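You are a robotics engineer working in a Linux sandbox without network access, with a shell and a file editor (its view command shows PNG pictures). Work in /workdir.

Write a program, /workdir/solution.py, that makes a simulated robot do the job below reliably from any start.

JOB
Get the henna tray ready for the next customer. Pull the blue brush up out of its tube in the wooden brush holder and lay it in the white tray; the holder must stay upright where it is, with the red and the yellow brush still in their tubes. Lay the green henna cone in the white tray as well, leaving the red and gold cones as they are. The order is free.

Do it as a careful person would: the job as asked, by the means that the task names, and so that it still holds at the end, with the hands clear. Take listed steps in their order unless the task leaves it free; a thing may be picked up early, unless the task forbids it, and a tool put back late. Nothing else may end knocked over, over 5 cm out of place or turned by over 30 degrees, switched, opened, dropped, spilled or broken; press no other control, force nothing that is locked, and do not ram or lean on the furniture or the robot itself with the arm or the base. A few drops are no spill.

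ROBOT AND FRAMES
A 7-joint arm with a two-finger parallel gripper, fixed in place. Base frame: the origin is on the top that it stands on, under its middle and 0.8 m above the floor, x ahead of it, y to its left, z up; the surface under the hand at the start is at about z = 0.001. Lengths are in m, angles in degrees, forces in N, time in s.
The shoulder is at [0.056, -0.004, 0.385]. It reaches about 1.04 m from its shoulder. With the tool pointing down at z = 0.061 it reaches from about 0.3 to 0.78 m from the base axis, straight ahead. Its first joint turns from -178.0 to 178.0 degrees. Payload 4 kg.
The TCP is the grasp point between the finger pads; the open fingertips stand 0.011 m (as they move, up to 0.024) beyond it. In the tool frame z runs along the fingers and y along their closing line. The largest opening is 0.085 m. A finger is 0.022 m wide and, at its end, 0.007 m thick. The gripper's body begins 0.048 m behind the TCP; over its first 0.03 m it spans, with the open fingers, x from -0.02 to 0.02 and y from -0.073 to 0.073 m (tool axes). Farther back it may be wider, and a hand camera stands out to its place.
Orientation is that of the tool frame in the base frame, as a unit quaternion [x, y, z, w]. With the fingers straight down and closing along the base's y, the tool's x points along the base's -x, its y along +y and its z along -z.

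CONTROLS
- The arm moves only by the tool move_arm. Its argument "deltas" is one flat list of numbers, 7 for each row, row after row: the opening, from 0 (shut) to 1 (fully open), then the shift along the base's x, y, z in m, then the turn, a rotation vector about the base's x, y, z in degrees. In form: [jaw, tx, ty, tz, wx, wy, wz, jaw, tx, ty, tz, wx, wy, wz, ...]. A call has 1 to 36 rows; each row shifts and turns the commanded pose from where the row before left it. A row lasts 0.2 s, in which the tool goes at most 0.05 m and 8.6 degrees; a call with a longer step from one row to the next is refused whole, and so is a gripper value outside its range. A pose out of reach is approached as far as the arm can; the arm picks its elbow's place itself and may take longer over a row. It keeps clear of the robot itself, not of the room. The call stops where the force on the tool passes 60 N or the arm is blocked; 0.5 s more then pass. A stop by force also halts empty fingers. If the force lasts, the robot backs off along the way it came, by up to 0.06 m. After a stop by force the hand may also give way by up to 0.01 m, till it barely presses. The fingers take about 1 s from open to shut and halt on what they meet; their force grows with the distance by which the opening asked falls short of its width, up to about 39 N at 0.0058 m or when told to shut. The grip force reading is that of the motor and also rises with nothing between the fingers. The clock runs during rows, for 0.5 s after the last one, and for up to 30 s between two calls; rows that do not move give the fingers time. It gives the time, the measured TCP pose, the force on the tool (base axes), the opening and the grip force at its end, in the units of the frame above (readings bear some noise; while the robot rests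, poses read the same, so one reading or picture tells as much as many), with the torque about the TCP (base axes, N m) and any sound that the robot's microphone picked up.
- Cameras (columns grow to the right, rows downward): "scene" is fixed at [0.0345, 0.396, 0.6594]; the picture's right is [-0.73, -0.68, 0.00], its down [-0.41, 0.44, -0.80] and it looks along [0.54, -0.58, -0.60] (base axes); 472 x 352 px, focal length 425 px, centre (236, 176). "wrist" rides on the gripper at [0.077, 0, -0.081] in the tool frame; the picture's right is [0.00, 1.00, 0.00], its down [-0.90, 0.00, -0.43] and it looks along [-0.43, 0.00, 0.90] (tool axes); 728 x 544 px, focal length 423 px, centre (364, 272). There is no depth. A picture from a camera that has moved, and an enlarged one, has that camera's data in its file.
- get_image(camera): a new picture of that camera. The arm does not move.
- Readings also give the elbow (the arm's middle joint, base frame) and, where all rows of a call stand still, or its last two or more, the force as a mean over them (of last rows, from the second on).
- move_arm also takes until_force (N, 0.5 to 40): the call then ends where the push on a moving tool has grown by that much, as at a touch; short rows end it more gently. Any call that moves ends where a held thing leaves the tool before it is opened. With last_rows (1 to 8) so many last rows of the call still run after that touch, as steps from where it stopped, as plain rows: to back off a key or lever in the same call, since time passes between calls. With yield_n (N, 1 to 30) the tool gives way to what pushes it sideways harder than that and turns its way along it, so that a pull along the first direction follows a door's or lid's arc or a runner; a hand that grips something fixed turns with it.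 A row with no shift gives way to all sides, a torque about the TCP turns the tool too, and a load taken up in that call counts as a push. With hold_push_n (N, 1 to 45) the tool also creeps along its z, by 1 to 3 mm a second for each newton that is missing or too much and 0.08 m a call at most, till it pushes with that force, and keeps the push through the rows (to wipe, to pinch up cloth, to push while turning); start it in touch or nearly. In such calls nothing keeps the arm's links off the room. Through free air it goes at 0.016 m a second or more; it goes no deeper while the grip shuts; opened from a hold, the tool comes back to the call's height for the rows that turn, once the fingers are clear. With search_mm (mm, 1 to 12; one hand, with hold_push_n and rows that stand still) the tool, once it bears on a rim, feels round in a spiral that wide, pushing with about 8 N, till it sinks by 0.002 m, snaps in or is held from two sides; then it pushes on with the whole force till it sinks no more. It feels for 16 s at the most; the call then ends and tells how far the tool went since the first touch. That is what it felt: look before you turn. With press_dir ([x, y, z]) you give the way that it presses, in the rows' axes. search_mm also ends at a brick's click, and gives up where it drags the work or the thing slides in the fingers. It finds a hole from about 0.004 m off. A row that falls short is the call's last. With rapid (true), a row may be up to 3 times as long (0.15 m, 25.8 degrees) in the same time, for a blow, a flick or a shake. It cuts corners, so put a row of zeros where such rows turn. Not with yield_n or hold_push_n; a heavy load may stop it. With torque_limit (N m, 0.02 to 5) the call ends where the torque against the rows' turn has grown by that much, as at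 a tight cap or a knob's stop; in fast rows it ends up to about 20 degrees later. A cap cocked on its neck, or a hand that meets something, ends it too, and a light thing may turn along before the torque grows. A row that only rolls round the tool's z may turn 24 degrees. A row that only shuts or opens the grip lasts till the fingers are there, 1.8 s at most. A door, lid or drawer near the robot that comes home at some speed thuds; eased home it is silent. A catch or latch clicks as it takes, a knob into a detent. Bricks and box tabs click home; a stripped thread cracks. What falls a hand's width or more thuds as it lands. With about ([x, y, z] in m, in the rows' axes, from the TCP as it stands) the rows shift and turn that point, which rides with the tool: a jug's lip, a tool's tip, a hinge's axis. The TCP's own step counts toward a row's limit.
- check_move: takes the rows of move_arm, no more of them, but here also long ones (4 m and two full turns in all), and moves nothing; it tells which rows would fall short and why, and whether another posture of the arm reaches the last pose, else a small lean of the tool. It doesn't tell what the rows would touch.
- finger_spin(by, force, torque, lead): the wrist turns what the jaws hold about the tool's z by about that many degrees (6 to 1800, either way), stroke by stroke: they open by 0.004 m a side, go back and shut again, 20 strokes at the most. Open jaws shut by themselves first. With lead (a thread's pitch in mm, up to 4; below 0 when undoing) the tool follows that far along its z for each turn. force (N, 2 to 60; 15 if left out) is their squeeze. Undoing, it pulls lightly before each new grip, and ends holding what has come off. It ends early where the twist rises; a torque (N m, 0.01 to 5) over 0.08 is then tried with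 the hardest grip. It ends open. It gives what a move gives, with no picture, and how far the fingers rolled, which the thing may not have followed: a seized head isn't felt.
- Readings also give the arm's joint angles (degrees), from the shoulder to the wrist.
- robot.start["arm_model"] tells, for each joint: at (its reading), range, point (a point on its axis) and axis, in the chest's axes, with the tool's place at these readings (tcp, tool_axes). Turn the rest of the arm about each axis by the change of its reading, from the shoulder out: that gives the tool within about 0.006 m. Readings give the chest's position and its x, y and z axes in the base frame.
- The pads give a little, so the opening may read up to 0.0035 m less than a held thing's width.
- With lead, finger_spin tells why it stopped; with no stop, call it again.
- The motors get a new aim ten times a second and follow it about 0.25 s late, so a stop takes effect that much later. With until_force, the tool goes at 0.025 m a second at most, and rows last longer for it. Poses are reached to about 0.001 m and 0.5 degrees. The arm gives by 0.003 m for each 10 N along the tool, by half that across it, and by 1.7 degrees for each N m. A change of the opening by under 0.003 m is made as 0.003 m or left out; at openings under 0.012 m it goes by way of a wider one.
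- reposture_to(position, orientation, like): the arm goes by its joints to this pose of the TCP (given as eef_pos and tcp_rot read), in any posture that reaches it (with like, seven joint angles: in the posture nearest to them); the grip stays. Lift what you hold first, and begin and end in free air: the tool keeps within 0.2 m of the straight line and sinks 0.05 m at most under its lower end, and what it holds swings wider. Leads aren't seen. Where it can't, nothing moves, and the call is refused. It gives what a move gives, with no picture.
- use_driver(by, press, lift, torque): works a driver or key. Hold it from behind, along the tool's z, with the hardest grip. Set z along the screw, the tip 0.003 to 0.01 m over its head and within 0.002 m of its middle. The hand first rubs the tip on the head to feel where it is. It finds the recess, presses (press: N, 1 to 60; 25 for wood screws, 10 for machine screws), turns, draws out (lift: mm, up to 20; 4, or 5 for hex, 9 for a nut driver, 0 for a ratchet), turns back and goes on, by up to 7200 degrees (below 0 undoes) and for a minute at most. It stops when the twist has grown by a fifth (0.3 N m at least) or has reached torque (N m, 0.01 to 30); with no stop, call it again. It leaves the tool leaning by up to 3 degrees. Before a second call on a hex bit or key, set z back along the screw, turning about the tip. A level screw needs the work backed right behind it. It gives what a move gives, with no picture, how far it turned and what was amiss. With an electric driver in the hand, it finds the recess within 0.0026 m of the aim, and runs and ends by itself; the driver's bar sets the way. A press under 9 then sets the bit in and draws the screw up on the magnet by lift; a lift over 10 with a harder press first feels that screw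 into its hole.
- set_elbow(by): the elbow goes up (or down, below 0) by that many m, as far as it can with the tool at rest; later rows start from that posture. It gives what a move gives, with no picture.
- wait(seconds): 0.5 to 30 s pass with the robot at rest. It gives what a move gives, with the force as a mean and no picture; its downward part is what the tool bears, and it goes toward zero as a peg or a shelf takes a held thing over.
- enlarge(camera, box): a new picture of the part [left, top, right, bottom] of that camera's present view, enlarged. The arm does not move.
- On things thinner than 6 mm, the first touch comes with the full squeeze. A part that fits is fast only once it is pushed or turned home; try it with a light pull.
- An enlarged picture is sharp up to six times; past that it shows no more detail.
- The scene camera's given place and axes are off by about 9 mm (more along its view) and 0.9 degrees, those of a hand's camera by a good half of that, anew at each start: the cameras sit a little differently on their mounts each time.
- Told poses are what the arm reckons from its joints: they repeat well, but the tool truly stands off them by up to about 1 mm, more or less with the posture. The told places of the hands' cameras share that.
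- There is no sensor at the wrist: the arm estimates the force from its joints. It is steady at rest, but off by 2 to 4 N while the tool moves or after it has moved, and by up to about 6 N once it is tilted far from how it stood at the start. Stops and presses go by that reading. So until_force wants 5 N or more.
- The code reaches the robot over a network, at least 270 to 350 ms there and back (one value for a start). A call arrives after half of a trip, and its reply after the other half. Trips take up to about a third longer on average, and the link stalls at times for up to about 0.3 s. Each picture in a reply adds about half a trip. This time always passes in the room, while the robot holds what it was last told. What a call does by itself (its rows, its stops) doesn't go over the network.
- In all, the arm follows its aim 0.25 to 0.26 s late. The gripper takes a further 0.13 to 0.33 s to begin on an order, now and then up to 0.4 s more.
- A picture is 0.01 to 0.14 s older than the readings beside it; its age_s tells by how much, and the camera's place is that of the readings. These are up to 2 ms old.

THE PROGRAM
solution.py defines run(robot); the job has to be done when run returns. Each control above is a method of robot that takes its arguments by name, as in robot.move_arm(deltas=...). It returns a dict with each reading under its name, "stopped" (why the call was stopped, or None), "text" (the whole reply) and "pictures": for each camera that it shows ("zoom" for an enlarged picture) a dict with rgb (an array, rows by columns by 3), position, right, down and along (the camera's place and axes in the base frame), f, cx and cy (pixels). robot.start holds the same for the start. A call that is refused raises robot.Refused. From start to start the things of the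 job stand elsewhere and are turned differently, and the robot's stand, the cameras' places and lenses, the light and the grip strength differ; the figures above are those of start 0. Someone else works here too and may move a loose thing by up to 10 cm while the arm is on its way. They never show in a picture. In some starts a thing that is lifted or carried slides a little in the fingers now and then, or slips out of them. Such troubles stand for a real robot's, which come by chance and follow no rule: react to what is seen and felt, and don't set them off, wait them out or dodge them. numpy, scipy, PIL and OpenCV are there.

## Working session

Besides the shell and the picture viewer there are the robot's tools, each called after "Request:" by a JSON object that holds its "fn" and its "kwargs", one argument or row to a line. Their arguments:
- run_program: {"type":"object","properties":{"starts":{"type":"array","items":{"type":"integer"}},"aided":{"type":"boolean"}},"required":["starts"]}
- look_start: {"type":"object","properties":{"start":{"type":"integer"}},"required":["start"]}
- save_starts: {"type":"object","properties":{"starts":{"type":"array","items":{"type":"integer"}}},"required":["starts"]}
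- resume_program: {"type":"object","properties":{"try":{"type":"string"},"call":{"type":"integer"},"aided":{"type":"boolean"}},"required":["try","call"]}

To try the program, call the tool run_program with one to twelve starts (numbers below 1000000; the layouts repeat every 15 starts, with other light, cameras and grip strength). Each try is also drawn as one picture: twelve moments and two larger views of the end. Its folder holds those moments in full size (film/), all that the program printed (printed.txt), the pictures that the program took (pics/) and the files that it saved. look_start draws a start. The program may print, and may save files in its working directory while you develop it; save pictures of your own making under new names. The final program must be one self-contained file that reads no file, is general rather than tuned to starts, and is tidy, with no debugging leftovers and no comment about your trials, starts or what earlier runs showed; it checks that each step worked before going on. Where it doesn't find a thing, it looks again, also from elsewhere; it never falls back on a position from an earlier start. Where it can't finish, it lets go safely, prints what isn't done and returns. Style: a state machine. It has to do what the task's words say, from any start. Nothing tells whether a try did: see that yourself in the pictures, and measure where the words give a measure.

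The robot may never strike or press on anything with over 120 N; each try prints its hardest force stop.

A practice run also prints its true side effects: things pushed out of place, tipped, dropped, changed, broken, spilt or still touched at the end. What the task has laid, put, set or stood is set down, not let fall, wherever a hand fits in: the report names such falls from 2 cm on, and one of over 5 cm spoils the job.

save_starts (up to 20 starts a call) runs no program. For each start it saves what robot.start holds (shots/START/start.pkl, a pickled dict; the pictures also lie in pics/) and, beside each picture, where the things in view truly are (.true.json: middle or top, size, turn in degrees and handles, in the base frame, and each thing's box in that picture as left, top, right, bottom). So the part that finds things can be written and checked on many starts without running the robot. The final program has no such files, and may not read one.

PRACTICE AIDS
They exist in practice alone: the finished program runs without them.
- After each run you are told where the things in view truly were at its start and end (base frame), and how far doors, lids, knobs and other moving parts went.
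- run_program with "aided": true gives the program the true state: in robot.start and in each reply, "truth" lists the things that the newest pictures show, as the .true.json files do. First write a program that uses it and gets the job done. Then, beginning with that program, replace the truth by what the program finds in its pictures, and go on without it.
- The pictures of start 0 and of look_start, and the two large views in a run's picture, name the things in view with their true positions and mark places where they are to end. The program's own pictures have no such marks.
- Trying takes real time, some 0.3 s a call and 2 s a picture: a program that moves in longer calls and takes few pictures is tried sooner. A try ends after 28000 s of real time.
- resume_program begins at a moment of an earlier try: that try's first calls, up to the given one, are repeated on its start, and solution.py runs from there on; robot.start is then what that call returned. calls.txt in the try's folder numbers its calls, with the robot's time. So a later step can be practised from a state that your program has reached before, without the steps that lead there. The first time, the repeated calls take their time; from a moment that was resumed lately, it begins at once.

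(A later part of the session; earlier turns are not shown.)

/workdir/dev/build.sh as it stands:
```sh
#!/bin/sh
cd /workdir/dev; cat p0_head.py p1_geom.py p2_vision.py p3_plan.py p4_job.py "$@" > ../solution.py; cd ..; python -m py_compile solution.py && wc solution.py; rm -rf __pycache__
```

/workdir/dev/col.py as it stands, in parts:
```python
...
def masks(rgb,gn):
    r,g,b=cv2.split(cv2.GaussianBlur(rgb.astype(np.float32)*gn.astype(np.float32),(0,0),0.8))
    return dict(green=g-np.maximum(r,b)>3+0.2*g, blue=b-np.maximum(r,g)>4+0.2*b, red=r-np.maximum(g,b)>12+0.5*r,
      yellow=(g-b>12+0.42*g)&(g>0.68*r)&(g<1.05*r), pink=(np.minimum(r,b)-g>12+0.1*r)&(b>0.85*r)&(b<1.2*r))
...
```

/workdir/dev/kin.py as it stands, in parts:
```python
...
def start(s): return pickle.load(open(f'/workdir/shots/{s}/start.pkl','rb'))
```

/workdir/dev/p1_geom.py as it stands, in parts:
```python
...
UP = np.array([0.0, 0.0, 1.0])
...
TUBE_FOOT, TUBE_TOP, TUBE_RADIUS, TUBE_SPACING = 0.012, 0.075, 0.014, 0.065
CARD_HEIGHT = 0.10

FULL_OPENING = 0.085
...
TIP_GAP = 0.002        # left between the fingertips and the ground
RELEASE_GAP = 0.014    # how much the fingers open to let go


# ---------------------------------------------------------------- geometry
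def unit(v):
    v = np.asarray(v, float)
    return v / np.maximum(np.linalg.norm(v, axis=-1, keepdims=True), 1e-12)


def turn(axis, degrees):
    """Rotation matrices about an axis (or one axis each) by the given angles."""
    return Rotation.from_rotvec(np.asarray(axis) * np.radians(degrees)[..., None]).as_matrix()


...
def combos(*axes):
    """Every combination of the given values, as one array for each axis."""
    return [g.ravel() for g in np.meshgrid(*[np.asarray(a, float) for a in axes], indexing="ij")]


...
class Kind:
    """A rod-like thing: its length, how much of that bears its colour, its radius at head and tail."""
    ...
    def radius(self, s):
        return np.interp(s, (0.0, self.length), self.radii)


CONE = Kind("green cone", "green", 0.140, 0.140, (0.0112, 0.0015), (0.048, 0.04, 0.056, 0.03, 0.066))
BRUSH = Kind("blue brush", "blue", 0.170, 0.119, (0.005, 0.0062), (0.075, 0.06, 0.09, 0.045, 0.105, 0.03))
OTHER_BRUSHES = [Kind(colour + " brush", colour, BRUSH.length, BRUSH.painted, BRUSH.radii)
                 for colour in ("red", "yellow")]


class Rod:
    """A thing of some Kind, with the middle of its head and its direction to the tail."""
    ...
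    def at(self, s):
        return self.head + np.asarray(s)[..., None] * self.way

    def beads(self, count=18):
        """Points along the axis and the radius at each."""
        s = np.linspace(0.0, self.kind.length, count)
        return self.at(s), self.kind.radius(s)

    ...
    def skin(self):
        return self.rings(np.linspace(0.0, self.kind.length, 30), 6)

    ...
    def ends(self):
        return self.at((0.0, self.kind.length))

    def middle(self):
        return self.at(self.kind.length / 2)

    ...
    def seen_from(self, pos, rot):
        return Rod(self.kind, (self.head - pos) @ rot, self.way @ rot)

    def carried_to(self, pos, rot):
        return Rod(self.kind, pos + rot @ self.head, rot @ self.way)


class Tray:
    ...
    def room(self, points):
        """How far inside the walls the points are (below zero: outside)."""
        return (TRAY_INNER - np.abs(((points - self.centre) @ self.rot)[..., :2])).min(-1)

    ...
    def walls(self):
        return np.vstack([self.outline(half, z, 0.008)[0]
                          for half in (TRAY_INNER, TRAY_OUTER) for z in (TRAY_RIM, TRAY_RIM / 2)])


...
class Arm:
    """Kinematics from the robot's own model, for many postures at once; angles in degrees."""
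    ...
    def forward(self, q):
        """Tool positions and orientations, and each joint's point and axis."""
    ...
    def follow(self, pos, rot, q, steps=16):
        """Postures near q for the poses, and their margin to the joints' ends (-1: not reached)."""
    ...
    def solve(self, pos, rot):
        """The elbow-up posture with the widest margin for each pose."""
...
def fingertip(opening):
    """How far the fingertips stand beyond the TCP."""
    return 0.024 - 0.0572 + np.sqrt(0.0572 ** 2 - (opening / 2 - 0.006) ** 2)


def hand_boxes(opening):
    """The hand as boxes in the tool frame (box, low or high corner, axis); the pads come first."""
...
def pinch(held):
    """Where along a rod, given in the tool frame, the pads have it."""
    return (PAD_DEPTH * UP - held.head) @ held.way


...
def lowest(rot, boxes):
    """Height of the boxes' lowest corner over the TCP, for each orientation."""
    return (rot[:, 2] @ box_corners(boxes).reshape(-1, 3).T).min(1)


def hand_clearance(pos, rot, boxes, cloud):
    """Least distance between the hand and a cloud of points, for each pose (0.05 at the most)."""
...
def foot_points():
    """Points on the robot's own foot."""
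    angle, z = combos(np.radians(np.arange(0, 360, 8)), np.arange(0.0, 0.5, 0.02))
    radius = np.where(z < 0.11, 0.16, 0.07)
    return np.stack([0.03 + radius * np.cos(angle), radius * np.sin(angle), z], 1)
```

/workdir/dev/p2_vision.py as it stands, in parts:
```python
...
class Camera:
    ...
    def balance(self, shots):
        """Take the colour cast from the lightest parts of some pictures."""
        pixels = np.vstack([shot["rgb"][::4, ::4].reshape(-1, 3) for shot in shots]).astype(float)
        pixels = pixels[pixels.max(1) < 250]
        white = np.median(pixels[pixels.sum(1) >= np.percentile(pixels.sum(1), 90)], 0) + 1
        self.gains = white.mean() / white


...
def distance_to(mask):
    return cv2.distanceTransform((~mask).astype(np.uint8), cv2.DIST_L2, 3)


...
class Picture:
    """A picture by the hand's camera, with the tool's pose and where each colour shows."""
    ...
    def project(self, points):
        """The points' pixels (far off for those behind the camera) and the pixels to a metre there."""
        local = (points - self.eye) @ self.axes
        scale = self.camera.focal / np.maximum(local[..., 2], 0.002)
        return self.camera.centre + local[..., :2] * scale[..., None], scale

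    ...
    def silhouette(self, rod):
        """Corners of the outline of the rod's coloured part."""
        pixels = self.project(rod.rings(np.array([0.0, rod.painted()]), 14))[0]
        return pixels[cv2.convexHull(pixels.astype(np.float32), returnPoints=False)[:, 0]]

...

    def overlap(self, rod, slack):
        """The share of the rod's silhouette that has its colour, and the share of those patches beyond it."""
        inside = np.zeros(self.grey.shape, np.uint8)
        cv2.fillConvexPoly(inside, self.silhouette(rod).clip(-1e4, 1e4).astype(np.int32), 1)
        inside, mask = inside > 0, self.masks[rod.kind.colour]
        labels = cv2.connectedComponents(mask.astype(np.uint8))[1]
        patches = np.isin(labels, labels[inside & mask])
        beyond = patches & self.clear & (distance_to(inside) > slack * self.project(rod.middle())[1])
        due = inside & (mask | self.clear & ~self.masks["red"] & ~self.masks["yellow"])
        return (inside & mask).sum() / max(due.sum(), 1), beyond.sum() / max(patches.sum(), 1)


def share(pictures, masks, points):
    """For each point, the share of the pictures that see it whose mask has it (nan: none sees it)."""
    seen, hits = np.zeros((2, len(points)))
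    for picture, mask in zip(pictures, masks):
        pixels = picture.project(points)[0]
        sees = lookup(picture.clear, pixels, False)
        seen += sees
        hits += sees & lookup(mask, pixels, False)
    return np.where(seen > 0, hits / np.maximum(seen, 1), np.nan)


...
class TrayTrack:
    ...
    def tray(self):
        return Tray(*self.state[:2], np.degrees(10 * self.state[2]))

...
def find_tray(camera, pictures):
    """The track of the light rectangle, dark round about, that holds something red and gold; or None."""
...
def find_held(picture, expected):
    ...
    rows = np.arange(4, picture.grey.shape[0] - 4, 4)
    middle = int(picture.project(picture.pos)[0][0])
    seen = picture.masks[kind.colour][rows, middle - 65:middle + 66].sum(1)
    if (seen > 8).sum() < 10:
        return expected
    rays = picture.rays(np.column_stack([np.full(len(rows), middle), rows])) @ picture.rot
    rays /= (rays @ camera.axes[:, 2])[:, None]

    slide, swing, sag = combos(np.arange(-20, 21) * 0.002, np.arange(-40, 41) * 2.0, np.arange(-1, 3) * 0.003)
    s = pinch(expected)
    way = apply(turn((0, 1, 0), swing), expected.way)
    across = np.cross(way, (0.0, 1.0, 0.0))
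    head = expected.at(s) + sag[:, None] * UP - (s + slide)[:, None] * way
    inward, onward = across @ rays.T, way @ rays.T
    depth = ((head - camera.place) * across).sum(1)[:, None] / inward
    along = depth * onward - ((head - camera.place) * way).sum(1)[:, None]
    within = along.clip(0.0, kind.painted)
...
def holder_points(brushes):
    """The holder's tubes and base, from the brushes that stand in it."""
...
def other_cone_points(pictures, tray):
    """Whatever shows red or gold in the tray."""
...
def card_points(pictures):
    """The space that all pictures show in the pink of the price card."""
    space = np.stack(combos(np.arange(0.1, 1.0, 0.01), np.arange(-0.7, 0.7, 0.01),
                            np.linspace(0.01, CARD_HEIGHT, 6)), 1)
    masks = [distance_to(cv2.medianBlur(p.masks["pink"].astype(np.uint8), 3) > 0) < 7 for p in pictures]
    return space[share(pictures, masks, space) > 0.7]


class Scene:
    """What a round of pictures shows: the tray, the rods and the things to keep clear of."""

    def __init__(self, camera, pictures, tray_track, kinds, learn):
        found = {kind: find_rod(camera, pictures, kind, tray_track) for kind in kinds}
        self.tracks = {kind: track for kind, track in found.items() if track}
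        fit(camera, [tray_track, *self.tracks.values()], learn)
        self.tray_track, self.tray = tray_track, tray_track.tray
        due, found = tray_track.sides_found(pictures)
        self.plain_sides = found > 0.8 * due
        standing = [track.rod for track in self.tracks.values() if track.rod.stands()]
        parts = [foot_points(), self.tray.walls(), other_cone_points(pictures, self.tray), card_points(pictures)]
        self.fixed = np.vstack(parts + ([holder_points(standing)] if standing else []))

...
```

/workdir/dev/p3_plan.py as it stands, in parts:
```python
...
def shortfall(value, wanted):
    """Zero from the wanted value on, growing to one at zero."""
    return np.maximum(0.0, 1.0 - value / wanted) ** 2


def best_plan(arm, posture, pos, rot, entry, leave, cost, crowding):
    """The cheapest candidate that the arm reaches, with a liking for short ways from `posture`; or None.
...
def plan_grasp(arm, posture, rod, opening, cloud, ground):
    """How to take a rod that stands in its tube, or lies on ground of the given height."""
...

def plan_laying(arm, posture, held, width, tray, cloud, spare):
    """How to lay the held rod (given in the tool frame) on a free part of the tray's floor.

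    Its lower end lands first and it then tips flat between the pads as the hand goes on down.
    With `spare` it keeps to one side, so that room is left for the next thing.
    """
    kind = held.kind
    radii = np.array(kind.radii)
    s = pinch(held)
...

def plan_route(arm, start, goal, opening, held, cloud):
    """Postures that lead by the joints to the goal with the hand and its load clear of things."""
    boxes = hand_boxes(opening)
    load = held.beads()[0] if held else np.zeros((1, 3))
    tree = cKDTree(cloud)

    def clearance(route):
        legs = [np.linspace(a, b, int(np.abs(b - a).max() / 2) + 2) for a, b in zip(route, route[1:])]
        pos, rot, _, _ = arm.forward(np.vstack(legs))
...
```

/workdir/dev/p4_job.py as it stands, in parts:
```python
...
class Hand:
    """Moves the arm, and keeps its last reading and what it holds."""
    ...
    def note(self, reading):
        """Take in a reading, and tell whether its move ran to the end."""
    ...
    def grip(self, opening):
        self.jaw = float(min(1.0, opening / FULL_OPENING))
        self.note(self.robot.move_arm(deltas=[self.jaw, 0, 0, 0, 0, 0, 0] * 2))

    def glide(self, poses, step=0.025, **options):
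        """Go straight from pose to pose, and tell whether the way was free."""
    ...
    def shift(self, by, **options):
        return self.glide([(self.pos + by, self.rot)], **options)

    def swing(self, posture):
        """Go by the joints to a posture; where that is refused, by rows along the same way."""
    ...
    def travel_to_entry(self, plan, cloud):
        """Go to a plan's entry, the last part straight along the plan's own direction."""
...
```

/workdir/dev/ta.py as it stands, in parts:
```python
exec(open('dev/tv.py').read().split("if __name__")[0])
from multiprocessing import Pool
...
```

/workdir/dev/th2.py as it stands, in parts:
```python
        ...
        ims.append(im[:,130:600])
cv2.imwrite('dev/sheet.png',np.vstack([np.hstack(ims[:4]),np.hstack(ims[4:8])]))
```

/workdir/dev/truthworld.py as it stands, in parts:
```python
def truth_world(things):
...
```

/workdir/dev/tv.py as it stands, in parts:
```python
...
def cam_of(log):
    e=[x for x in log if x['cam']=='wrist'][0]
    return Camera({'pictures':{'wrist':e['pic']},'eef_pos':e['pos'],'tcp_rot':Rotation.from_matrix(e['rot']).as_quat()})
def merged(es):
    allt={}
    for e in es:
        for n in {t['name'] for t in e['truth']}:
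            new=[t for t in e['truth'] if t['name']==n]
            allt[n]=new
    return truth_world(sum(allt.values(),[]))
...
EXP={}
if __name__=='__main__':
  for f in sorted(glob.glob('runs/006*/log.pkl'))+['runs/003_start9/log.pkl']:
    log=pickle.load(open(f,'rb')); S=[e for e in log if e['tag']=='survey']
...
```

```bash
cd /workdir; cat dev/t3.py | head -50; python - <<'E'
exec(open('dev/tv.py').read().split("if __name__")[0])
ims=[]
for f in ['runs/006_start10','runs/006_start12','runs/006_start3','runs/010_start1','runs/010_start11','runs/009_start19','runs/010_start7','runs/010_start5']:
    log=pickle.load(open(f+'/log.pkl','rb')); S=[e for e in log if e['tag']=='survey'][:3]
    cam=cam_of(log); cam.balance([e['pic'] for e in S]); P=[Picture(cam,e['pic'],0.085) for e in S]
    xs,ys=np.arange(0.1,1.0,.0025),np.arange(-.5,.6,.0025); g=np.stack(combos(xs,ys,[0.01]),1)
    v=share(P,[p.grey>0.5*np.percentile(p.grey,99) for p in P],g).reshape(len(xs),-1)
    im=np.dstack([np.nan_to_num(v,nan=0)*120+135*(v>0.9)]*3).astype(np.uint8); im[np.isnan(v)]=(90,0,0)
    W=merged(S)
    for q in np.vstack([W['cloud'],W['cone'].skin()]): 
        i,j=int((q[0]-.1)/.0025),int((q[1]+.5)/.0025)
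        if 0<=i<len(xs) and 0<=j<len(ys): im[i,j]=(0,0,255)
    ims.append(im[::-1,::-1].copy()); cv2.putText(ims[-1],f[5:],(4,16),0,0.5,(0,255,255),1)
cv2.imwrite('dev/sheet.png',np.vstack([np.hstack(ims[:4]),np.hstack(ims[4:])]))
E
```

```text
import sys,time,json,pickle
for f in ('p1_geom','p2_vision','p3_plan','truthworld'): exec(open(f'dev/{f}.py').read())
Q0=np.array([12,10,-16,87,-1,71,28.])
for s in (0,14):
    arm=Arm(pickle.load(open(f'shots/{s}/start.pkl','rb')))
    W=truth_world(json.load(open(f'shots/{s}/pics/000_scene.true.json'))['things'])
    g=plan_grasp(arm,Q0,W['cone'],0.044,W['cloud'],0.0); held=W['cone'].seen_from(g.pos,g.rot)
    l=plan_laying(arm,Q0,held,0.018,W['tray'],W['cloud'],True); cl=np.vstack([W['cloud'],held.carried_to(l.pos,l.rot).skin()])
    for kind,sv,angs,c in ((BRUSH,0.045,(-60,-25,-10,0,10,25,90,120),cl),(BRUSH,0.02,(0,25),cl),(CONE,0.04,(30,50,70,120,140,-50,-130),W['cloud']),(CONE,0.1,(90,130,160),W['cloud'])):
        out=[]
        for a in angs:
            way=np.array([np.sin(np.radians(a)),0,np.cos(np.radians(a))]); h=Rod(kind,PAD_DEPTH*UP-sv*way,way)
            l=plan_laying(arm,Q0,h,2*kind.radius(sv),W['tray'],c,kind is CONE); out.append(f'{a}:'+('--' if l is None else '%.1f'%l.cost))
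        print(s,kind.colour,sv,*out,end=' | ')
    print()
```

View /workdir/dev/sheet.png

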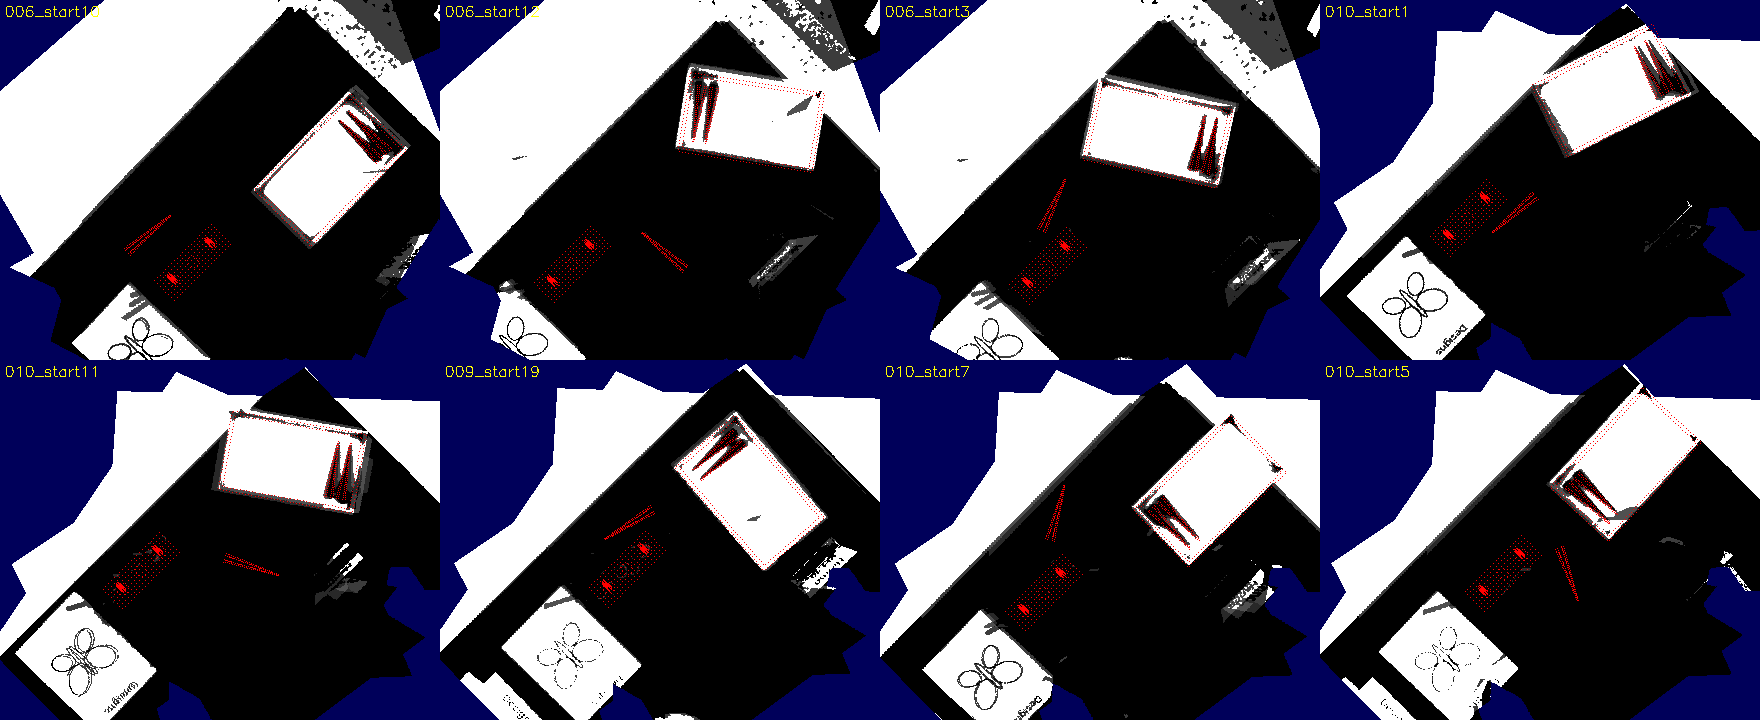

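```bash
cd /workdir; cat > dev/mc.py <<'E'
import sys,time,json,pickle
for f in ('p1_geom','p2_vision','p3_plan','truthworld'): exec(open(f'dev/{f}.py').read())
from multiprocessing import Pool
Q0=np.array([12,10,-16,87,-1,71,28.])
if len(sys.argv)>1: CONE.holds=eval(sys.argv[1])
def one(s):
    rng=np.random.default_rng(s)
    arm=Arm(pickle.load(open(f'shots/{s}/start.pkl','rb')))
    W=truth_world(json.load(open(f'shots/{s}/pics/000_scene.true.json'))['things'])
    cl=np.vstack([W['cloud'],W['brush'].skin(),foot_points()]); tree=cKDTree(cl*(1,1,0)); res=[]
    while len(res)<16:
        a=rng.uniform(0,360); d=rng.uniform(.04,.1); c=W['cone']; R=turn(UP,rng.uniform(-15,15))
        r=Rod(CONE,c.middle()+R@(c.head-c.middle())+d*turn(UP,a)[:,0],R@c.way); b,rad=r.beads()
        gap=(tree.query(b*(1,1,0))[0]-rad).min()
        if gap<0.003 or W['tray'].room(b).max()>0: continue
        best=(99,0,0,0)
        for play,ex in ((0.022,0),(0.012,1.5)):
            g=plan_grasp(arm,Q0,r,CONE.girth+play,cl,0.0)
            if g: best=min(best,(g.cost+ex,play,pinch(r.seen_from(g.pos,g.rot)),np.degrees(np.arccos(-g.rot[2,2]))))
            if best[0]<1.5: break
        res.append((s,gap,*best))
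    return res
with Pool(2) as p: R=np.array(sum(p.map(one,range(15)),[]))
np.set_printoptions(precision=3,suppress=True)
print('n',len(R),'cost>4',(R[:,2]>4).sum(),'>8',(R[:,2]>8).sum(),'>12',(R[:,2]>12).sum(),'none',(R[:,2]>98).sum()); print(R[R[:,2]>7])
E
time OMP_NUM_THREADS=1 python dev/mc.py "(0.048,0.04,0.056,0.03,0.066,0.02,0.078,0.01,0.09)"
```

```text
n 240 cost>4 11 >8 3 >12 2 none 2
[[ 2.     0.02   9.305  0.012  0.039 12.   ]
 [10.     0.023  7.217  0.012  0.009  7.804]
 [14.     0.037 99.     0.     0.     0.   ]
 [14.     0.036 99.     0.     0.     0.   ]]
real	1m35.827s
user	1m31.432s
sys	0m0.200s
```

```bash
cd /workdir; cat > dev/t4.py <<'E'
import sys,time,json,pickle
for f in ('p1_geom','p2_vision','p3_plan','truthworld'): exec(open(f'dev/{f}.py').read())
np.set_printoptions(precision=3,suppress=True,linewidth=170)
Q0=np.array([12,10,-16,87,-1,71,28.])
CONE.holds=(0.048,0.04,0.056,0.03,0.066,0.02,0.078,0.01,0.09)
def W_(s): return Arm(pickle.load(open(f'shots/{s}/start.pkl','rb'))),truth_world(json.load(open(f'shots/{s}/pics/000_scene.true.json'))['things'])
for s in range(15):
    arm,W=W_(s); print(s,W['cone'].ends()[:,:2].ravel(),'holder',W['brush'].ends()[1,:2],'tray',W['tray'].pose)
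def show(arm,r,cl):
    for play in (0.022,0.012):
        g=plan_grasp(arm,Q0,r,CONE.girth+play,cl,0.0)
        print('  ',play,g and ('%.1f'%g.cost,'s %.3f'%pinch(r.seen_from(g.pos,g.rot)),g.pos,g.rot[:,2],g.posture.round()))
arm,W=W_(1); cl=np.vstack([W['cloud'],W['brush'].skin(),foot_points()])
show(arm,Rod(CONE,(0.4944,0.1141,0.011),np.array([0.4008,0.2176,0.0017])-(0.4944,0.1141,0.011)),cl)
arm,W=W_(14); cl=np.vstack([W['cloud'],W['brush'].skin(),foot_points()])
for a in range(0,360,45):
    c=W['cone']; r=Rod(CONE,c.head+0.09*turn(UP,a)[:,0],c.way); print(a,r.ends()[:,:2].ravel()); show(arm,r,cl)
E
python dev/t4.py
```

```text
0 [ 0.639  0.049  0.515 -0.015] holder [0.477 0.128] tray [ 0.782 -0.168 78.   ]
1 [0.511 0.062 0.419 0.168] holder [0.453 0.227] tray [  0.774  -0.125 117.   ]
2 [ 0.606 -0.039  0.703  0.061] holder [0.441 0.164] tray [ 0.767 -0.168 47.   ]
3 [0.425 0.196 0.551 0.137] holder [0.333 0.178] tray [ 0.663 -0.095 78.   ]
4 [0.626 0.069 0.552 0.187] holder [0.475 0.13 ] tray [   0.668   -0.174 -139.   ]
5 [ 0.53   0.001  0.398 -0.045] holder [0.464 0.14 ] tray [  0.738  -0.164 -43.   ]
6 [ 0.452 -0.102  0.372  0.012] holder [0.448 0.156] tray [ 0.69  -0.119 36.   ]
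7 [0.55  0.175 0.685 0.139] holder [0.416 0.188] tray [  0.672  -0.224 -46.   ]
8 [ 0.42  -0.128  0.466  0.004] holder [0.342 0.116] tray [ 0.756 -0.186 67.   ]
9 [0.58  0.093 0.476 0.187] holder [0.356 0.13 ] tray [  0.701  -0.235 102.   ]
10 [0.371 0.282 0.461 0.175] holder [0.342 0.116] tray [  0.575  -0.226 135.   ]
11 [ 0.506  0.038  0.462 -0.095] holder [0.471 0.245] tray [ 0.745 -0.131 80.   ]
12 [ 0.328 -0.013  0.418  0.094] holder [0.337 0.267] tray [  0.694  -0.178 -99.   ]
13 [ 0.408  0.078  0.437 -0.058] holder [0.354 0.251] tray [  0.708  -0.172 -99.   ]
14 [0.271 0.14  0.406 0.104] holder [0.247 0.287] tray [  0.621  -0.133 177.   ]
   0.022 ('11.0', 's 0.009', array([0.485, 0.118, 0.03 ]), array([ 0.095,  0.204, -0.974]), array([ 18.,  40.,  16., 119., -56.,  26.,  -1.]))
   0.012 ('16.6', 's 0.009', array([0.483, 0.116, 0.032]), array([ 0.194,  0.293, -0.936]), array([ 13.,  40.,  17., 128., -88.,  27.,  36.]))
0 [0.361 0.14  0.496 0.104]
   0.022 ('0.8', 's 0.048', array([0.408, 0.128, 0.026]), array([ 0., -0., -1.]), array([  54.,   47.,   51.,  122.,  -60.,   41., -157.]))
   0.012 ('0.8', 's 0.048', array([0.408, 0.128, 0.026]), array([ 0., -0., -1.]), array([  54.,   47.,   51.,  122.,  -60.,   41., -157.]))
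45 [0.335 0.204 0.47  0.168]
   0.022 ('0.7', 's 0.048', array([0.381, 0.191, 0.026]), array([ 0., -0., -1.]), array([ 52.,  40.,  29., 121., -42.,  29.,  -5.]))
   0.012 ('0.7', 's 0.048', array([0.381, 0.191, 0.026]), array([ 0., -0., -1.]), array([ 52.,  40.,  29., 121., -42.,  29.,  -5.]))
90 [0.271 0.23  0.406 0.194]
   0.022 ('5.5', 's 0.089', array([0.358, 0.207, 0.026]), array([ 0., -0., -1.]), array([ 56.,  40.,  30., 124., -44.,  28.,  -7.]))
   0.012 ('5.5', 's 0.089', array([0.358, 0.207, 0.026]), array([ 0., -0., -1.]), array([ 56.,  40.,  30., 124., -44.,  28.,  -7.]))
135 [0.208 0.204 0.343 0.168]
   0.022 ('7.1', 's 0.020', array([0.228, 0.198, 0.027]), array([-0.084,  0.023, -0.996]), array([ 65.,  35.,  28., 140., -63.,  23.,   5.]))
   0.012 ('7.1', 's 0.020', array([0.228, 0.198, 0.027]), array([-0.084,  0.023, -0.996]), array([ 65.,  35.,  28., 140., -63.,  23.,   5.]))
180 [0.181 0.14  0.316 0.104]
   0.022 None
   0.012 None
225 [0.208 0.076 0.343 0.04 ]
   0.022 None
   0.012 None
270 [0.271 0.05  0.406 0.014]
   0.022 ('3.0', 's 0.047', array([0.318, 0.04 , 0.028]), array([-0.027, -0.101, -0.995]), array([ -6.,  38., -31., 137.,  63.,  27.,  85.]))
   0.012 ('3.0', 's 0.047', array([0.318, 0.04 , 0.028]), array([-0.027, -0.101, -0.995]), array([ -6.,  38., -31., 137.,  63.,  27.,  85.]))
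315 [0.335 0.076 0.47  0.04 ]
   0.022 ('1.0', 's 0.048', array([0.381, 0.064, 0.026]), array([ 0., -0., -1.]), array([  42.,   42.,   43.,  130.,  -60.,   32., -145.]))
   0.012 ('1.0', 's 0.048', array([0.381, 0.064, 0.026]), array([ 0., -0., -1.]), array([  42.,   42.,   43.,  130.,  -60.,   32., -145.]))
```

```bash
cd /workdir; sed -n 1,26p runs/010_start1/calls.txt | cut -c1-130; cat > dev/x_drag.py <<'E'

def run(robot):
    hand=Hand(robot); out=open('dev.txt','w')
    def cone():
        r=robot.get_image(camera='wrist'); print([(t['centre'],t['yaw'],t['tilt']) for t in r['truth'] if t['name'] in('henna cone','brush stand') and t['centre'][0]<0.6],hand.pos.round(4))
    rod=Rod(CONE,(0.4944,0.1141,0.0102),np.array([0.4008,0.2176,0.0015])-(0.4944,0.1141,0.0102))
    hand.grip(0.0); hand.shift((0,0,0.1))
    d=unit(np.cross(rod.way,UP)); d*=np.sign(-d[0])
    z=unit(-UP-0.2*d); x=unit(d-z*(d@z)); rot=np.stack([x,np.cross(z,x),z],1)
    pos=rod.at(0.03)+0.009*UP-0.024*z
    q,m=hand.arm.solve((pos-0.1*z)[None],rot[None]); print(q,m)
    hand.swing(q[0]); cone()
    hand.glide([(pos-0.01*z,rot)],step=0.01)
    print(hand.glide([(pos-0.008*UP,rot)],step=0.002,until_force=6)); cone()
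    for i in range(3):
        r=robot.move_arm(deltas=[0,*(d*0.003),0,0,0]*5,hold_push_n=6,press_dir=[0,0,-1]); hand.note(r); print(r['contact_force'],r['stopped']); cone()
    hand.shift(0.08*UP); cone()
E
dev/build.sh x_drag.py
```

```text
1 0.9 s move_arm
2 10.4 s reposture_to
3 10.7 s get_image
4 13.5 s reposture_to
5 13.8 s get_image
6 17.2 s reposture_to
7 17.5 s get_image
8 27.4 s move_arm
9 31.9 s reposture_to
10 33.5 s move_arm
11 33.9 s get_image
12 37.1 s move_arm
13 37.5 s get_image
14 40.5 s move_arm
15 45.0 s reposture_to
16 46.8 s move_arm
17 47.1 s get_image
18 49.8 s reposture_to
19 50.0 s get_image
20 52.2 s reposture_to
21 52.5 s get_image
22 62.9 s move_arm
23 65.8 s reposture_to
24 67.6 s move_arm
25 67.9 s get_image
26 70.9 s move_arm
 1318  7676 63653 solution.py
```

Request:
{"fn": "resume_program", "kwargs": {
  "try": "010_start1",
  "call": 20,
  "aided": true
}}

```text
start 1: the program ran to its end; ended at 84 s after 15 calls; force stops 0; side effects: none; picture: runs/011_start1/film.png
truly, at the start (base frame, m): blue dye brush middle [0.46, 0.234, 0.097], turned -45.0 degrees; henna cone tray top [0.774, -0.125, 0.006], turned 117.0 degrees; henna cone middle [0.465, 0.115, 0.01], turned -139.0 degrees; red dye brush middle [0.414, 0.28, 0.097], turned -45.0 degrees; yellow dye brush middle [0.506, 0.188, 0.097], turned -45.0 degrees; brush stand middle [0.455, 0.229, 0.037], turned -45.0 degrees; price stand middle [0.462, -0.259, 0.05], turned 135.0 degrees; henna cone tray middle [0.774, -0.125, 0.015], turned 117.0 degrees; henna cone middle [0.822, -0.217, 0.016], turned 116.0 degrees
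truly, at the end (base frame, m): blue dye brush middle [0.46, 0.234, 0.097], turned -45.0 degrees; henna cone tray top [0.774, -0.125, 0.006], turned 117.0 degrees; henna cone middle [0.449, 0.165, 0.01], turned -137.0 degrees; red dye brush middle [0.414, 0.28, 0.097], turned -45.0 degrees; yellow dye brush middle [0.506, 0.188, 0.097], turned -45.0 degrees; brush stand middle [0.455, 0.229, 0.037], turned -45.0 degrees; butterfly design book middle [0.236, 0.363, 0.007], turned 136.0 degrees; price stand middle [0.462, -0.259, 0.05], turned 135.0 degrees; henna cone tray middle [0.774, -0.125, 0.015], turned 117.0 degrees
[[-13.53861865  57.36742554 -26.791505   116.34425227  12.20270304
    5.          33.43216087]] [-1.]
[([0.448, 0.165, 0.01], -138.0, 0), ([0.455, 0.229, 0.037], -45.0, 0)] [0.3993 0.1008 0.1495]
False
[([0.448, 0.165, 0.01], -138.0, 0), ([0.455, 0.229, 0.037], -45.0, 0)] [0.4706 0.1331 0.0412]
[-1.0, -0.9, 0.8] None
[([0.449, 0.165, 0.01], -138.0, 0), ([0.455, 0.229, 0.037], -45.0, 0)] [0.4588 0.1226 0.0374]
[-0.4, 0.2, -0.1] None
[([0.449, 0.165, 0.01], -137.0, 0), ([0.455, 0.229, 0.037], -45.0, 0)] [0.4482 0.113  0.0286]
[4.5, 3.9, 7.6] None
[([0.449, 0.165, 0.01], -137.0, 0), ([0.455, 0.229, 0.037], -45.0, 0)] [0.4408 0.1062 0.0261]
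[([0.449, 0.165, 0.01], -137.0, 0), ([0.455, 0.229, 0.037], -45.0, 0)] [0.4369 0.1029 0.1023]
```

```bash
cd /workdir; cat > dev/x_drag.py <<'E'

def plan_dragging(arm, posture, rod, cloud):
    kind, boxes = rod.kind, hand_boxes(0.0)
    s, heading, yaw, lean, toward = combos((0.02, 0.045), np.arange(0, 360, 30), np.arange(0, 360, 30), (0, 10, 20), np.arange(0, 360, 45))
    s, heading, yaw, lean, toward = (a[(lean > 0) | (toward == 0)] for a in (s, heading, yaw, lean, toward))
    rot = turn(turn(UP, toward)[:, :, 0], lean) @ turn(UP, yaw) @ np.diag((-1.0, 1.0, -1.0))
    pos = rod.at(s) + kind.radius(s)[:, None] * UP - fingertip(0.0) * rot[:, :, 2]
    leave = 0.03 * turn(UP, heading)[:, :, 0]
    cloud = cloud[np.linalg.norm(cloud - rod.middle(), axis=1) < 0.4]
    tree = cKDTree(cloud * (1, 1, 0))
    gaps = [tree.query((rod.beads()[0] + part * leave[:, None]) * (1, 1, 0))[0].min(1) for part in (0, 0.3, 1)]
    cost = 6 * shortfall(gaps[2], 0.05) + (lean / 10) ** 2 + s * 20
    cost[gaps[1] < gaps[0] - 0.001] = np.inf
    def crowding(picks):
        gap = np.min([hand_clearance(pos[picks] + shift, rot[picks], boxes, cloud) for shift in (0.0, 0.04 * UP, 0.08 * UP, leave[picks])], 0)
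        return np.where(gap > 0.002, 4 * shortfall(gap, 0.015), np.inf)
    return best_plan(arm, posture, pos, rot, pos + 0.08 * UP, leave, cost, crowding)

def run(robot):
    hand=Hand(robot)
    def cone():
        r=robot.get_image(camera='wrist'); print([(t['centre'],t['yaw'],t['tilt']) for t in r['truth'] if t['name'] in('henna cone',) and t['centre'][0]<0.6],hand.pos.round(4))
    rod=Rod(CONE,(0.4944,0.1141,0.0102),np.array([0.4008,0.2176,0.0015])-(0.4944,0.1141,0.0102))
    way=unit((-.086,-.086,-.99)); B=[Rod(BRUSH,np.array(c)-0.085*way,way) for c in ([0.46,0.234,0.097],[0.414,0.28,0.097],[0.506,0.188,0.097])]
    cloud=np.vstack([holder_points(B)]+[b.skin() for b in B])
    hand.grip(0.0); hand.shift((0,0,0.1))
    plan=plan_dragging(hand.arm,hand.posture,rod,cloud); print(plan.cost,plan.pos,plan.rot.round(2).T.tolist(),plan.leave)
    hand.travel_to_entry(plan,cloud); cone()
    hand.glide([(plan.pos+0.01*UP,plan.rot)],step=0.01)
    print(hand.glide([(plan.pos-0.008*UP,plan.rot)],step=0.002,until_force=6)); cone()
    r=robot.move_arm(deltas=[0]*7*5,hold_push_n=7,press_dir=[0,0,-1]); hand.note(r); print(r['contact_force'],r['stopped']); cone()
    for i in range(4):
        r=robot.move_arm(deltas=[0,*(plan.leave/20),0,0,0]*5,hold_push_n=7,press_dir=[0,0,-1]); hand.note(r); print(r['contact_force'],r['stopped']); cone()
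    hand.shift(0.08*UP); cone()
E
dev/build.sh x_drag.py
```

```text
 1335  7870 65106 solution.py
```

Request:
{"fn": "resume_program", "kwargs": {
  "try": "010_start1",
  "call": 20,
  "aided": true
}}

```text
start 1: the program ran to its end; ended at 83 s after 20 calls; force stops 0; side effects: none; picture: runs/012_start1/film.png
truly, at the start (base frame, m): blue dye brush middle [0.46, 0.234, 0.097], turned -45.0 degrees; henna cone tray top [0.774, -0.125, 0.006], turned 117.0 degrees; henna cone middle [0.465, 0.115, 0.01], turned -139.0 degrees; red dye brush middle [0.414, 0.28, 0.097], turned -45.0 degrees; yellow dye brush middle [0.506, 0.188, 0.097], turned -45.0 degrees; brush stand middle [0.455, 0.229, 0.037], turned -45.0 degrees; price stand middle [0.462, -0.259, 0.05], turned 135.0 degrees; henna cone tray middle [0.774, -0.125, 0.015], turned 117.0 degrees; henna cone middle [0.822, -0.217, 0.016], turned 116.0 degrees
truly, at the end (base frame, m): blue dye brush middle [0.46, 0.234, 0.097], turned -45.0 degrees; henna cone tray top [0.774, -0.125, 0.006], turned 117.0 degrees; henna cone middle [0.441, 0.148, 0.003], turned 36.0 degrees; red dye brush middle [0.414, 0.28, 0.097], turned -45.0 degrees; yellow dye brush middle [0.506, 0.188, 0.097], turned -45.0 degrees; brush stand middle [0.455, 0.229, 0.037], turned -45.0 degrees; butterfly design book middle [0.236, 0.363, 0.007], turned 136.0 degrees; price stand middle [0.462, -0.259, 0.05], turned 135.0 degrees; henna cone tray middle [0.774, -0.125, 0.015], turned 117.0 degrees
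2.0684586945264107 [0.48101111 0.12479227 0.04209443] [[0.5, -0.85, -0.15], [-0.87, -0.49, -0.09], [0.0, 0.17, -0.98]] [-0.015      -0.02598076  0.        ]
[([0.448, 0.165, 0.01], -138.0, 0)] [0.4811 0.124  0.1218]
False
[([0.448, 0.165, 0.01], -138.0, 0)] [0.4808 0.1256 0.0447]
[-3.8, 1.6, 7.4] None
[([0.448, 0.165, 0.01], -138.0, 0)] [0.4809 0.1257 0.0446]
[-1.5, 2.8, 7.2] None
[([0.446, 0.16, 0.01], -137.0, 8)] [0.4784 0.1206 0.0448]
[-2.9, 0.9, 6.9] None
[([0.443, 0.155, 0.01], -136.0, 32)] [0.4732 0.1132 0.0452]
[-1.4, -0.6, 0.2] None
[([0.443, 0.153, 0.008], -132.0, 60)] [0.4692 0.1058 0.0377]
[-1.0, 0.3, 0.7] None
[([0.441, 0.148, 0.003], 36.0, 120)] [0.4652 0.0991 0.0335]
[([0.441, 0.148, 0.003], 36.0, 120)] [0.4652 0.0994 0.1122]
```

```bash
cd /workdir; cp -r dev dev_bak1; python - <<'E'
def sub(path,*pairs):
    p=open(path).read()
    for a,b in pairs:
        assert p.count(a)==1,(path,a,p.count(a)); p=p.replace(a,b)
    open(path,'w').write(p)
def between(path,a,b):
    p=open(path).read(); i=p.index(a); return p[i:p.index(b,i) if b else None]
sub('dev/p1_geom.py',
('''CONE = Kind("green cone", "green", 0.140, 0.140, (0.0112, 0.0015), (0.048, 0.04, 0.056, 0.03, 0.066))
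BRUSH = Kind("blue brush", "blue", 0.170, 0.119, (0.005, 0.0062), (0.075, 0.06, 0.09, 0.045, 0.105, 0.03))
''','''CONE = Kind("green cone", "green", 0.140, 0.140, (0.0112, 0.0015),
            holds=(0.048, 0.04, 0.056, 0.03, 0.066, 0.02, 0.078, 0.01, 0.09))
BRUSH = Kind("blue brush", "blue", 0.170, 0.119, (0.005, 0.0062),
             holds=(0.075, 0.06, 0.09, 0.045, 0.105, 0.03, 0.12, 0.015, 0.135))
'''),
('CARD_HEIGHT = 0.10\n','CARD_HEIGHT, BOOK_HEIGHT = 0.10, 0.014\n'))
f='dev/p2_vision.py'
sub(f,(between(f,'    def overlap(self','\n\ndef share('),'''    def belies(self, rod):
        """Whether the rod's colour is mostly missing where it should show, or reaches well beyond that."""
        inside = np.zeros(self.grey.shape, np.uint8)
        cv2.fillConvexPoly(inside, self.silhouette(rod).clip(-1e4, 1e4).astype(np.int32), 1)
        inside, mask = inside > 0, self.masks[rod.kind.colour]
        labels = cv2.connectedComponents(mask.astype(np.uint8))[1]
        patches = np.isin(labels, labels[inside & mask])
        beyond = patches & self.clear & (distance_to(inside) > 0.004 * self.project(rod.middle())[1])
        due = inside & self.clear & (distance_to(self.masks["red"] | self.masks["yellow"]) > 5)
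        missing = due.sum() > 0.2 * inside.sum() and (due & mask).sum() < 0.35 * due.sum()
        return missing or beyond.sum() > 0.1 * patches.sum()
'''),
('combos(np.arange(-20, 21) * 0.002,','combos(np.arange(-28, 17) * 0.002,'),
('''class Scene:''','''def verge_points(pictures, tray):
    """A band just beyond the dark cloth, where a book lies or the table ends."""
    xs, ys = np.arange(0.0, 1.15, 0.008), np.arange(-0.75, 0.75, 0.008)
    grid = np.stack(combos(xs, ys, [BOOK_HEIGHT]), 1)
    seen = share(pictures, [p.grey > 0.5 * np.percentile(p.grey, 99) for p in pictures], grid)
    light = ((seen > 0.9) & (tray.room(grid) < -0.025)).reshape(len(xs), -1).astype(np.uint8)
    light = cv2.morphologyEx(light, cv2.MORPH_OPEN, np.ones((4, 4)), anchor=(1, 1)) > 0
    return grid[(light & (distance_to(~light) < 3)).ravel()]


class Scene:'''),
('''        parts = [foot_points(), self.tray.walls(), other_cone_points(pictures, self.tray), card_points(pictures)]
''','''        self.verge = verge_points(pictures, self.tray)
        parts = [foot_points(), self.verge, self.tray.walls(), other_cone_points(pictures, self.tray),
                 card_points(pictures)]
'''))
sub(f,("np.ones((4, 4)), anchor=(1, 1))","np.ones((5, 5)))"))
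f='dev/p3_plan.py'
sub(f,('''def plan_laying(''','''def plan_dragging(arm, posture, rod, cloud):
    """How to roll a lying rod away from what hems it in, with the shut fingertips pressed on top of it."""
    kind, boxes = rod.kind, hand_boxes(0.0)
    s, heading, yaw, lean, toward = combos((0.02, 0.05, 0.08, 0.11), *[np.arange(0, 360, 30)] * 2,
                                           (0, 10, 20), np.arange(0, 360, 45))
    rot = turn(turn(UP, toward)[:, :, 0], lean) @ turn(UP, yaw) @ np.diag((-1.0, 1.0, -1.0))
    pos = rod.at(s) + kind.radius(s)[:, None] * UP - fingertip(0.0) * rot[:, :, 2]
    leave = DRAG * turn(UP, heading)[:, :, 0]
    cloud = cloud[np.linalg.norm(cloud - rod.middle(), axis=1) < 0.4]
    tree, headings = cKDTree(np.vstack([cloud[:, :2], (0.0, 0.0)])), np.unique(heading, return_inverse=True)
    shifts = np.array([0.0, 0.3, 1.0])[:, None, None] * DRAG * turn(UP, headings[0])[:, :, 0]
    before, soon, after = tree.query((rod.beads()[0] + shifts[:, :, None])[..., :2])[0].min(2)[:, headings[1]]
    cost = 6 * shortfall(after, 0.05) + (lean / 10) ** 2 + 20 * np.abs(s - kind.holds[0] + 0.015)
    cost[(soon < before) | (after < before + DRAG / 3) | (lean == 0) & (toward > 0)] = np.inf

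    def crowding(picks):
        gap = np.min([hand_clearance(pos[picks] + shift, rot[picks], boxes, cloud)
                      for shift in (0.0, 0.04 * UP, 0.08 * UP, leave[picks])], 0)
        return np.where(gap > 0.001, 4 * shortfall(gap, 0.015), np.inf)

    return best_plan(arm, posture, pos, rot, pos + 0.08 * UP, leave, cost, crowding)


def plan_laying('''),
(between(f,'def plan_route(',None),'''def plan_route(arm, start, goal, opening, held, cloud, verge):
    """Postures that lead by the joints to the goal with the hand and its load clear of things; or None.

    A load goes low and well in from the table's edge, where a fall does the least harm.
    """
    boxes = hand_boxes(opening)
    load = held.beads()[0] if held else np.zeros((1, 3))
    tree = cKDTree(cloud)

    def trace(route):
        legs = [np.linspace(a, b, int(np.abs(b - a).max() / 2) + 5) for a, b in zip(route, route[1:])]
        pos, rot, _, _ = arm.forward(np.vstack(legs))
        return pos, rot, pos[:, None] + np.einsum("nij,bj->nbi", rot, load)

    def clearance(route):
        pos, rot, beads = trace(route)
        over_table = np.minimum(pos[:, 2] + lowest(rot, boxes), beads[..., 2].min(1)) - 0.015
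        gap = np.min([hand_clearance(pos, rot, boxes, cloud), over_table, tree.query(beads)[0].min(1) - 0.008], 0)
        # Near either end it may be as tight as that end is.
        reach = np.linalg.norm(pos - pos[[0, -1], None], axis=2)
        wanted = np.minimum(0.035, (gap[[0, -1], None] - 0.004 + 0.25 * reach).min(0))
        return (gap - wanted).min()

    def risk(route):
        middle = trace(route)[2].mean(1)
        inland = np.linalg.norm(middle[:, None, :2] - verge[:, :2], axis=2).min(1, initial=1.0)
        return np.mean(10 * middle[:, 2] + 4 * shortfall(inland, 0.22)) + 0.003 * len(middle)

    def moved(postures, shifts):
        pos, rot, _, _ = arm.forward(np.array(postures))
        return list(arm.follow(pos + shifts, rot, np.array(postures))[0])

    rises = np.array([0.04, 0.08, 0.13, 0.2])[:, None] * UP
    ups, downs = ([[]] + [[q] for q in moved([end] * len(rises), rises)] for end in (start, goal))
    routes = [[start, *ups[i], *downs[j], goal]
              for i, j in sorted(itertools.product(range(5), repeat=2), key=lambda ij: sum(ij) + max(ij))]
    high = np.array([(start[0] + goal[0]) / 2, 15.0, 0.0, 85.0, 0.0, 65.0, (start[6] + goal[6]) / 2])
    routes += [[start, *ups[i], high, *downs[i], goal] for i in (2, 3, 4)]
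    if held:
        stops = start + np.outer((0.1, 0.65), goal - start)
        inward = -unit(arm.forward(stops)[0] * (1, 1, 0))
        routes += [[start, *up, *moved(stops, bow * inward + np.outer(rise, UP)), goal]
                   for up, bow, rise in itertools.product(ups[:2], (0.07, 0.14), ((0.02, 0.01), (0.06, 0.05)))]
        routes.sort(key=risk)
    slack = []
    for route in routes:
        slack.append(clearance(route))
        if slack[-1] >= 0:
            break
    return routes[np.argmax(slack)][1:] if max(slack) > -0.02 else None
'''))
sub('dev/p1_geom.py',('RELEASE_GAP = 0.014    # how much the fingers open to let go\n','RELEASE_GAP = 0.014    # how much the fingers open to let go\nDRAG = 0.025           # how far the fingertips go to roll a rod clear\n'))
E
cat > dev/t5.py <<'E'
exec(open('dev/tv.py').read().split("if __name__")[0])
np.set_printoptions(precision=2)
import re
ims=[]
for run in sys.argv[1:]:
    s=int(run.split('start')[1]); arm=Arm(pickle.load(open(f'shots/{s}/start.pkl','rb')))
    log=pickle.load(open(f'runs/{run}/log.pkl','rb')); S=[e for e in log if e['tag']=='survey'][:3]
    cam=cam_of(log); cam.balance([e['pic'] for e in S]); P=[Picture(cam,e['pic'],0.085) for e in S]
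    sc=Scene(cam,P,find_tray(cam,P),(CONE,BRUSH,*OTHER_BRUSHES),True)
    im=np.zeros((400,440,3),np.uint8); X=lambda p:(int((0.6-p[1])*400),int((1.05-p[0])*400))
    for q in sc.cloud(): cv2.circle(im,X(q),0,(90,90,90))
    Q=np.array([12,10,-16,87,-1,71,28.])
    for kind,col in ((CONE,(0,255,0)),(BRUSH,(255,128,0))):
        rod=sc.tracks[kind].rod; g=plan_grasp(arm,Q,rod,kind.girth+0.022,sc.cloud(kind),0.0); sc.tracks.pop(kind)
        held=rod.seen_from(g.pos,g.rot); q=arm.follow((g.pos+g.leave)[None],g.rot[None],g.posture[None])[0][0]
        l=plan_laying(arm,q,held,kind.girth-0.002,sc.tray,sc.cloud(),kind is CONE); t0=time.time()
        r=plan_route(arm,q,l.posture,kind.girth,held,sc.cloud(),sc.verge); dt=time.time()-t0
        sc.fixed=np.vstack([sc.fixed,held.carried_to(l.pos,l.rot).skin()])
        qs=np.vstack([np.linspace(a,b,8) for a,b in zip([q]+r,r)]); pos,rot,_,_=arm.forward(qs); mids=[]
        for p_,R_ in zip(pos,rot):
            e=held.carried_to(p_,R_).ends(); cv2.line(im,X(e[0]),X(e[1]),tuple(c//3 for c in col)); mids.append(e.mean(0))
        for m in mids: cv2.circle(im,X(m),2,col,-1)
        print(run,kind.colour,'grasp %.1f lay %.1f stops %d %.1fs'%(g.cost,l.cost,len(r),dt),'mid z',np.array(mids)[::4,2],'dq',np.abs(l.posture-q).max().round())
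    cv2.putText(im,run,(4,16),0,0.5,(0,255,255),1); ims.append(im)
while len(ims)%4: ims.append(0*ims[0])
cv2.imwrite('dev/sheet.png',np.vstack([np.hstack(ims[i:i+4]) for i in range(0,len(ims),4)]))
E
python dev/t5.py 010_start0 010_start1 010_start2 006_start3 009_start19 010_start5 010_start7 006_start10 010_start11 006_start12 003_start9
```

```text
010_start0 green grasp 0.4 lay 0.9 stops 1 0.3s mid z [0.07 0.08] dq 68.0
010_start0 blue grasp 1.7 lay 3.0 stops 3 0.7s mid z [0.18 0.26 0.31 0.18 0.15 0.13] dq 69.0
010_start1 green grasp 0.4 lay 0.4 stops 3 0.2s mid z [0.07 0.08 0.09 0.08 0.08 0.09] dq 60.0
010_start1 blue grasp 1.8 lay 1.5 stops 3 0.3s mid z [0.18 0.2  0.21 0.15 0.13 0.11] dq 47.0
010_start2 green grasp 0.2 lay 0.4 stops 3 0.4s mid z [0.07 0.08 0.09 0.09 0.09 0.09] dq 32.0
010_start2 blue grasp 1.7 lay 2.0 stops 3 1.0s mid z [0.18 0.3  0.38 0.22 0.15 0.13] dq 76.0
006_start3 green grasp 0.9 lay 0.3 stops 2 0.5s mid z [0.07 0.1  0.13 0.11] dq 63.0
006_start3 blue grasp 1.6 lay 1.1 stops 3 0.7s mid z [0.18 0.23 0.26 0.15 0.13 0.11] dq 103.0
009_start19 green grasp 2.1 lay 0.4 stops 2 0.3s mid z [0.07 0.1  0.13 0.1 ] dq 49.0
009_start19 blue grasp 1.7 lay 2.2 stops 4 1.3s mid z [0.18 0.26 0.31 0.34 0.39 0.29 0.24 0.16] dq 87.0
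010_start5 green grasp 0.4 lay 0.7 stops 3 0.5s mid z [0.07 0.08 0.09 0.09 0.09 0.09] dq 143.0
010_start5 blue grasp 1.7 lay 2.6 stops 2 1.8s mid z [0.18 0.3  0.38 0.23] dq 160.0
010_start7 green grasp 0.2 lay 0.3 stops 1 0.2s mid z [0.07 0.08] dq 42.0
010_start7 blue grasp 1.7 lay 3.2 stops 3 1.7s mid z [0.18 0.3  0.38 0.18 0.15 0.13] dq 101.0
006_start10 green grasp 0.6 lay 0.3 stops 3 0.7s mid z [0.07 0.11 0.15 0.14 0.13 0.11] dq 60.0
006_start10 blue grasp 1.2 lay 1.6 stops 3 1.3s mid z [0.18 0.21 0.23 0.19 0.16 0.13] dq 137.0
010_start11 green grasp 0.6 lay 0.3 stops 1 0.2s mid z [0.07 0.07] dq 58.0
010_start11 blue grasp 1.7 lay 2.0 stops 4 1.5s mid z [0.18 0.26 0.31 0.35 0.39 0.31 0.24 0.17] dq 77.0
006_start12 green grasp 1.0 lay 0.4 stops 3 0.3s mid z [0.07 0.07 0.08 0.07 0.07 0.08] dq 79.0
006_start12 blue grasp 1.7 lay 2.5 stops 3 0.5s mid z [0.18 0.22 0.23 0.2  0.18 0.15] dq 164.0
003_start9 green grasp 0.2 lay 0.2 stops 1 0.4s mid z [0.07 0.08] dq 39.0
003_start9 blue grasp 1.6 lay 1.2 stops 2 1.2s mid z [0.18 0.28 0.35 0.19] dq 101.0
```

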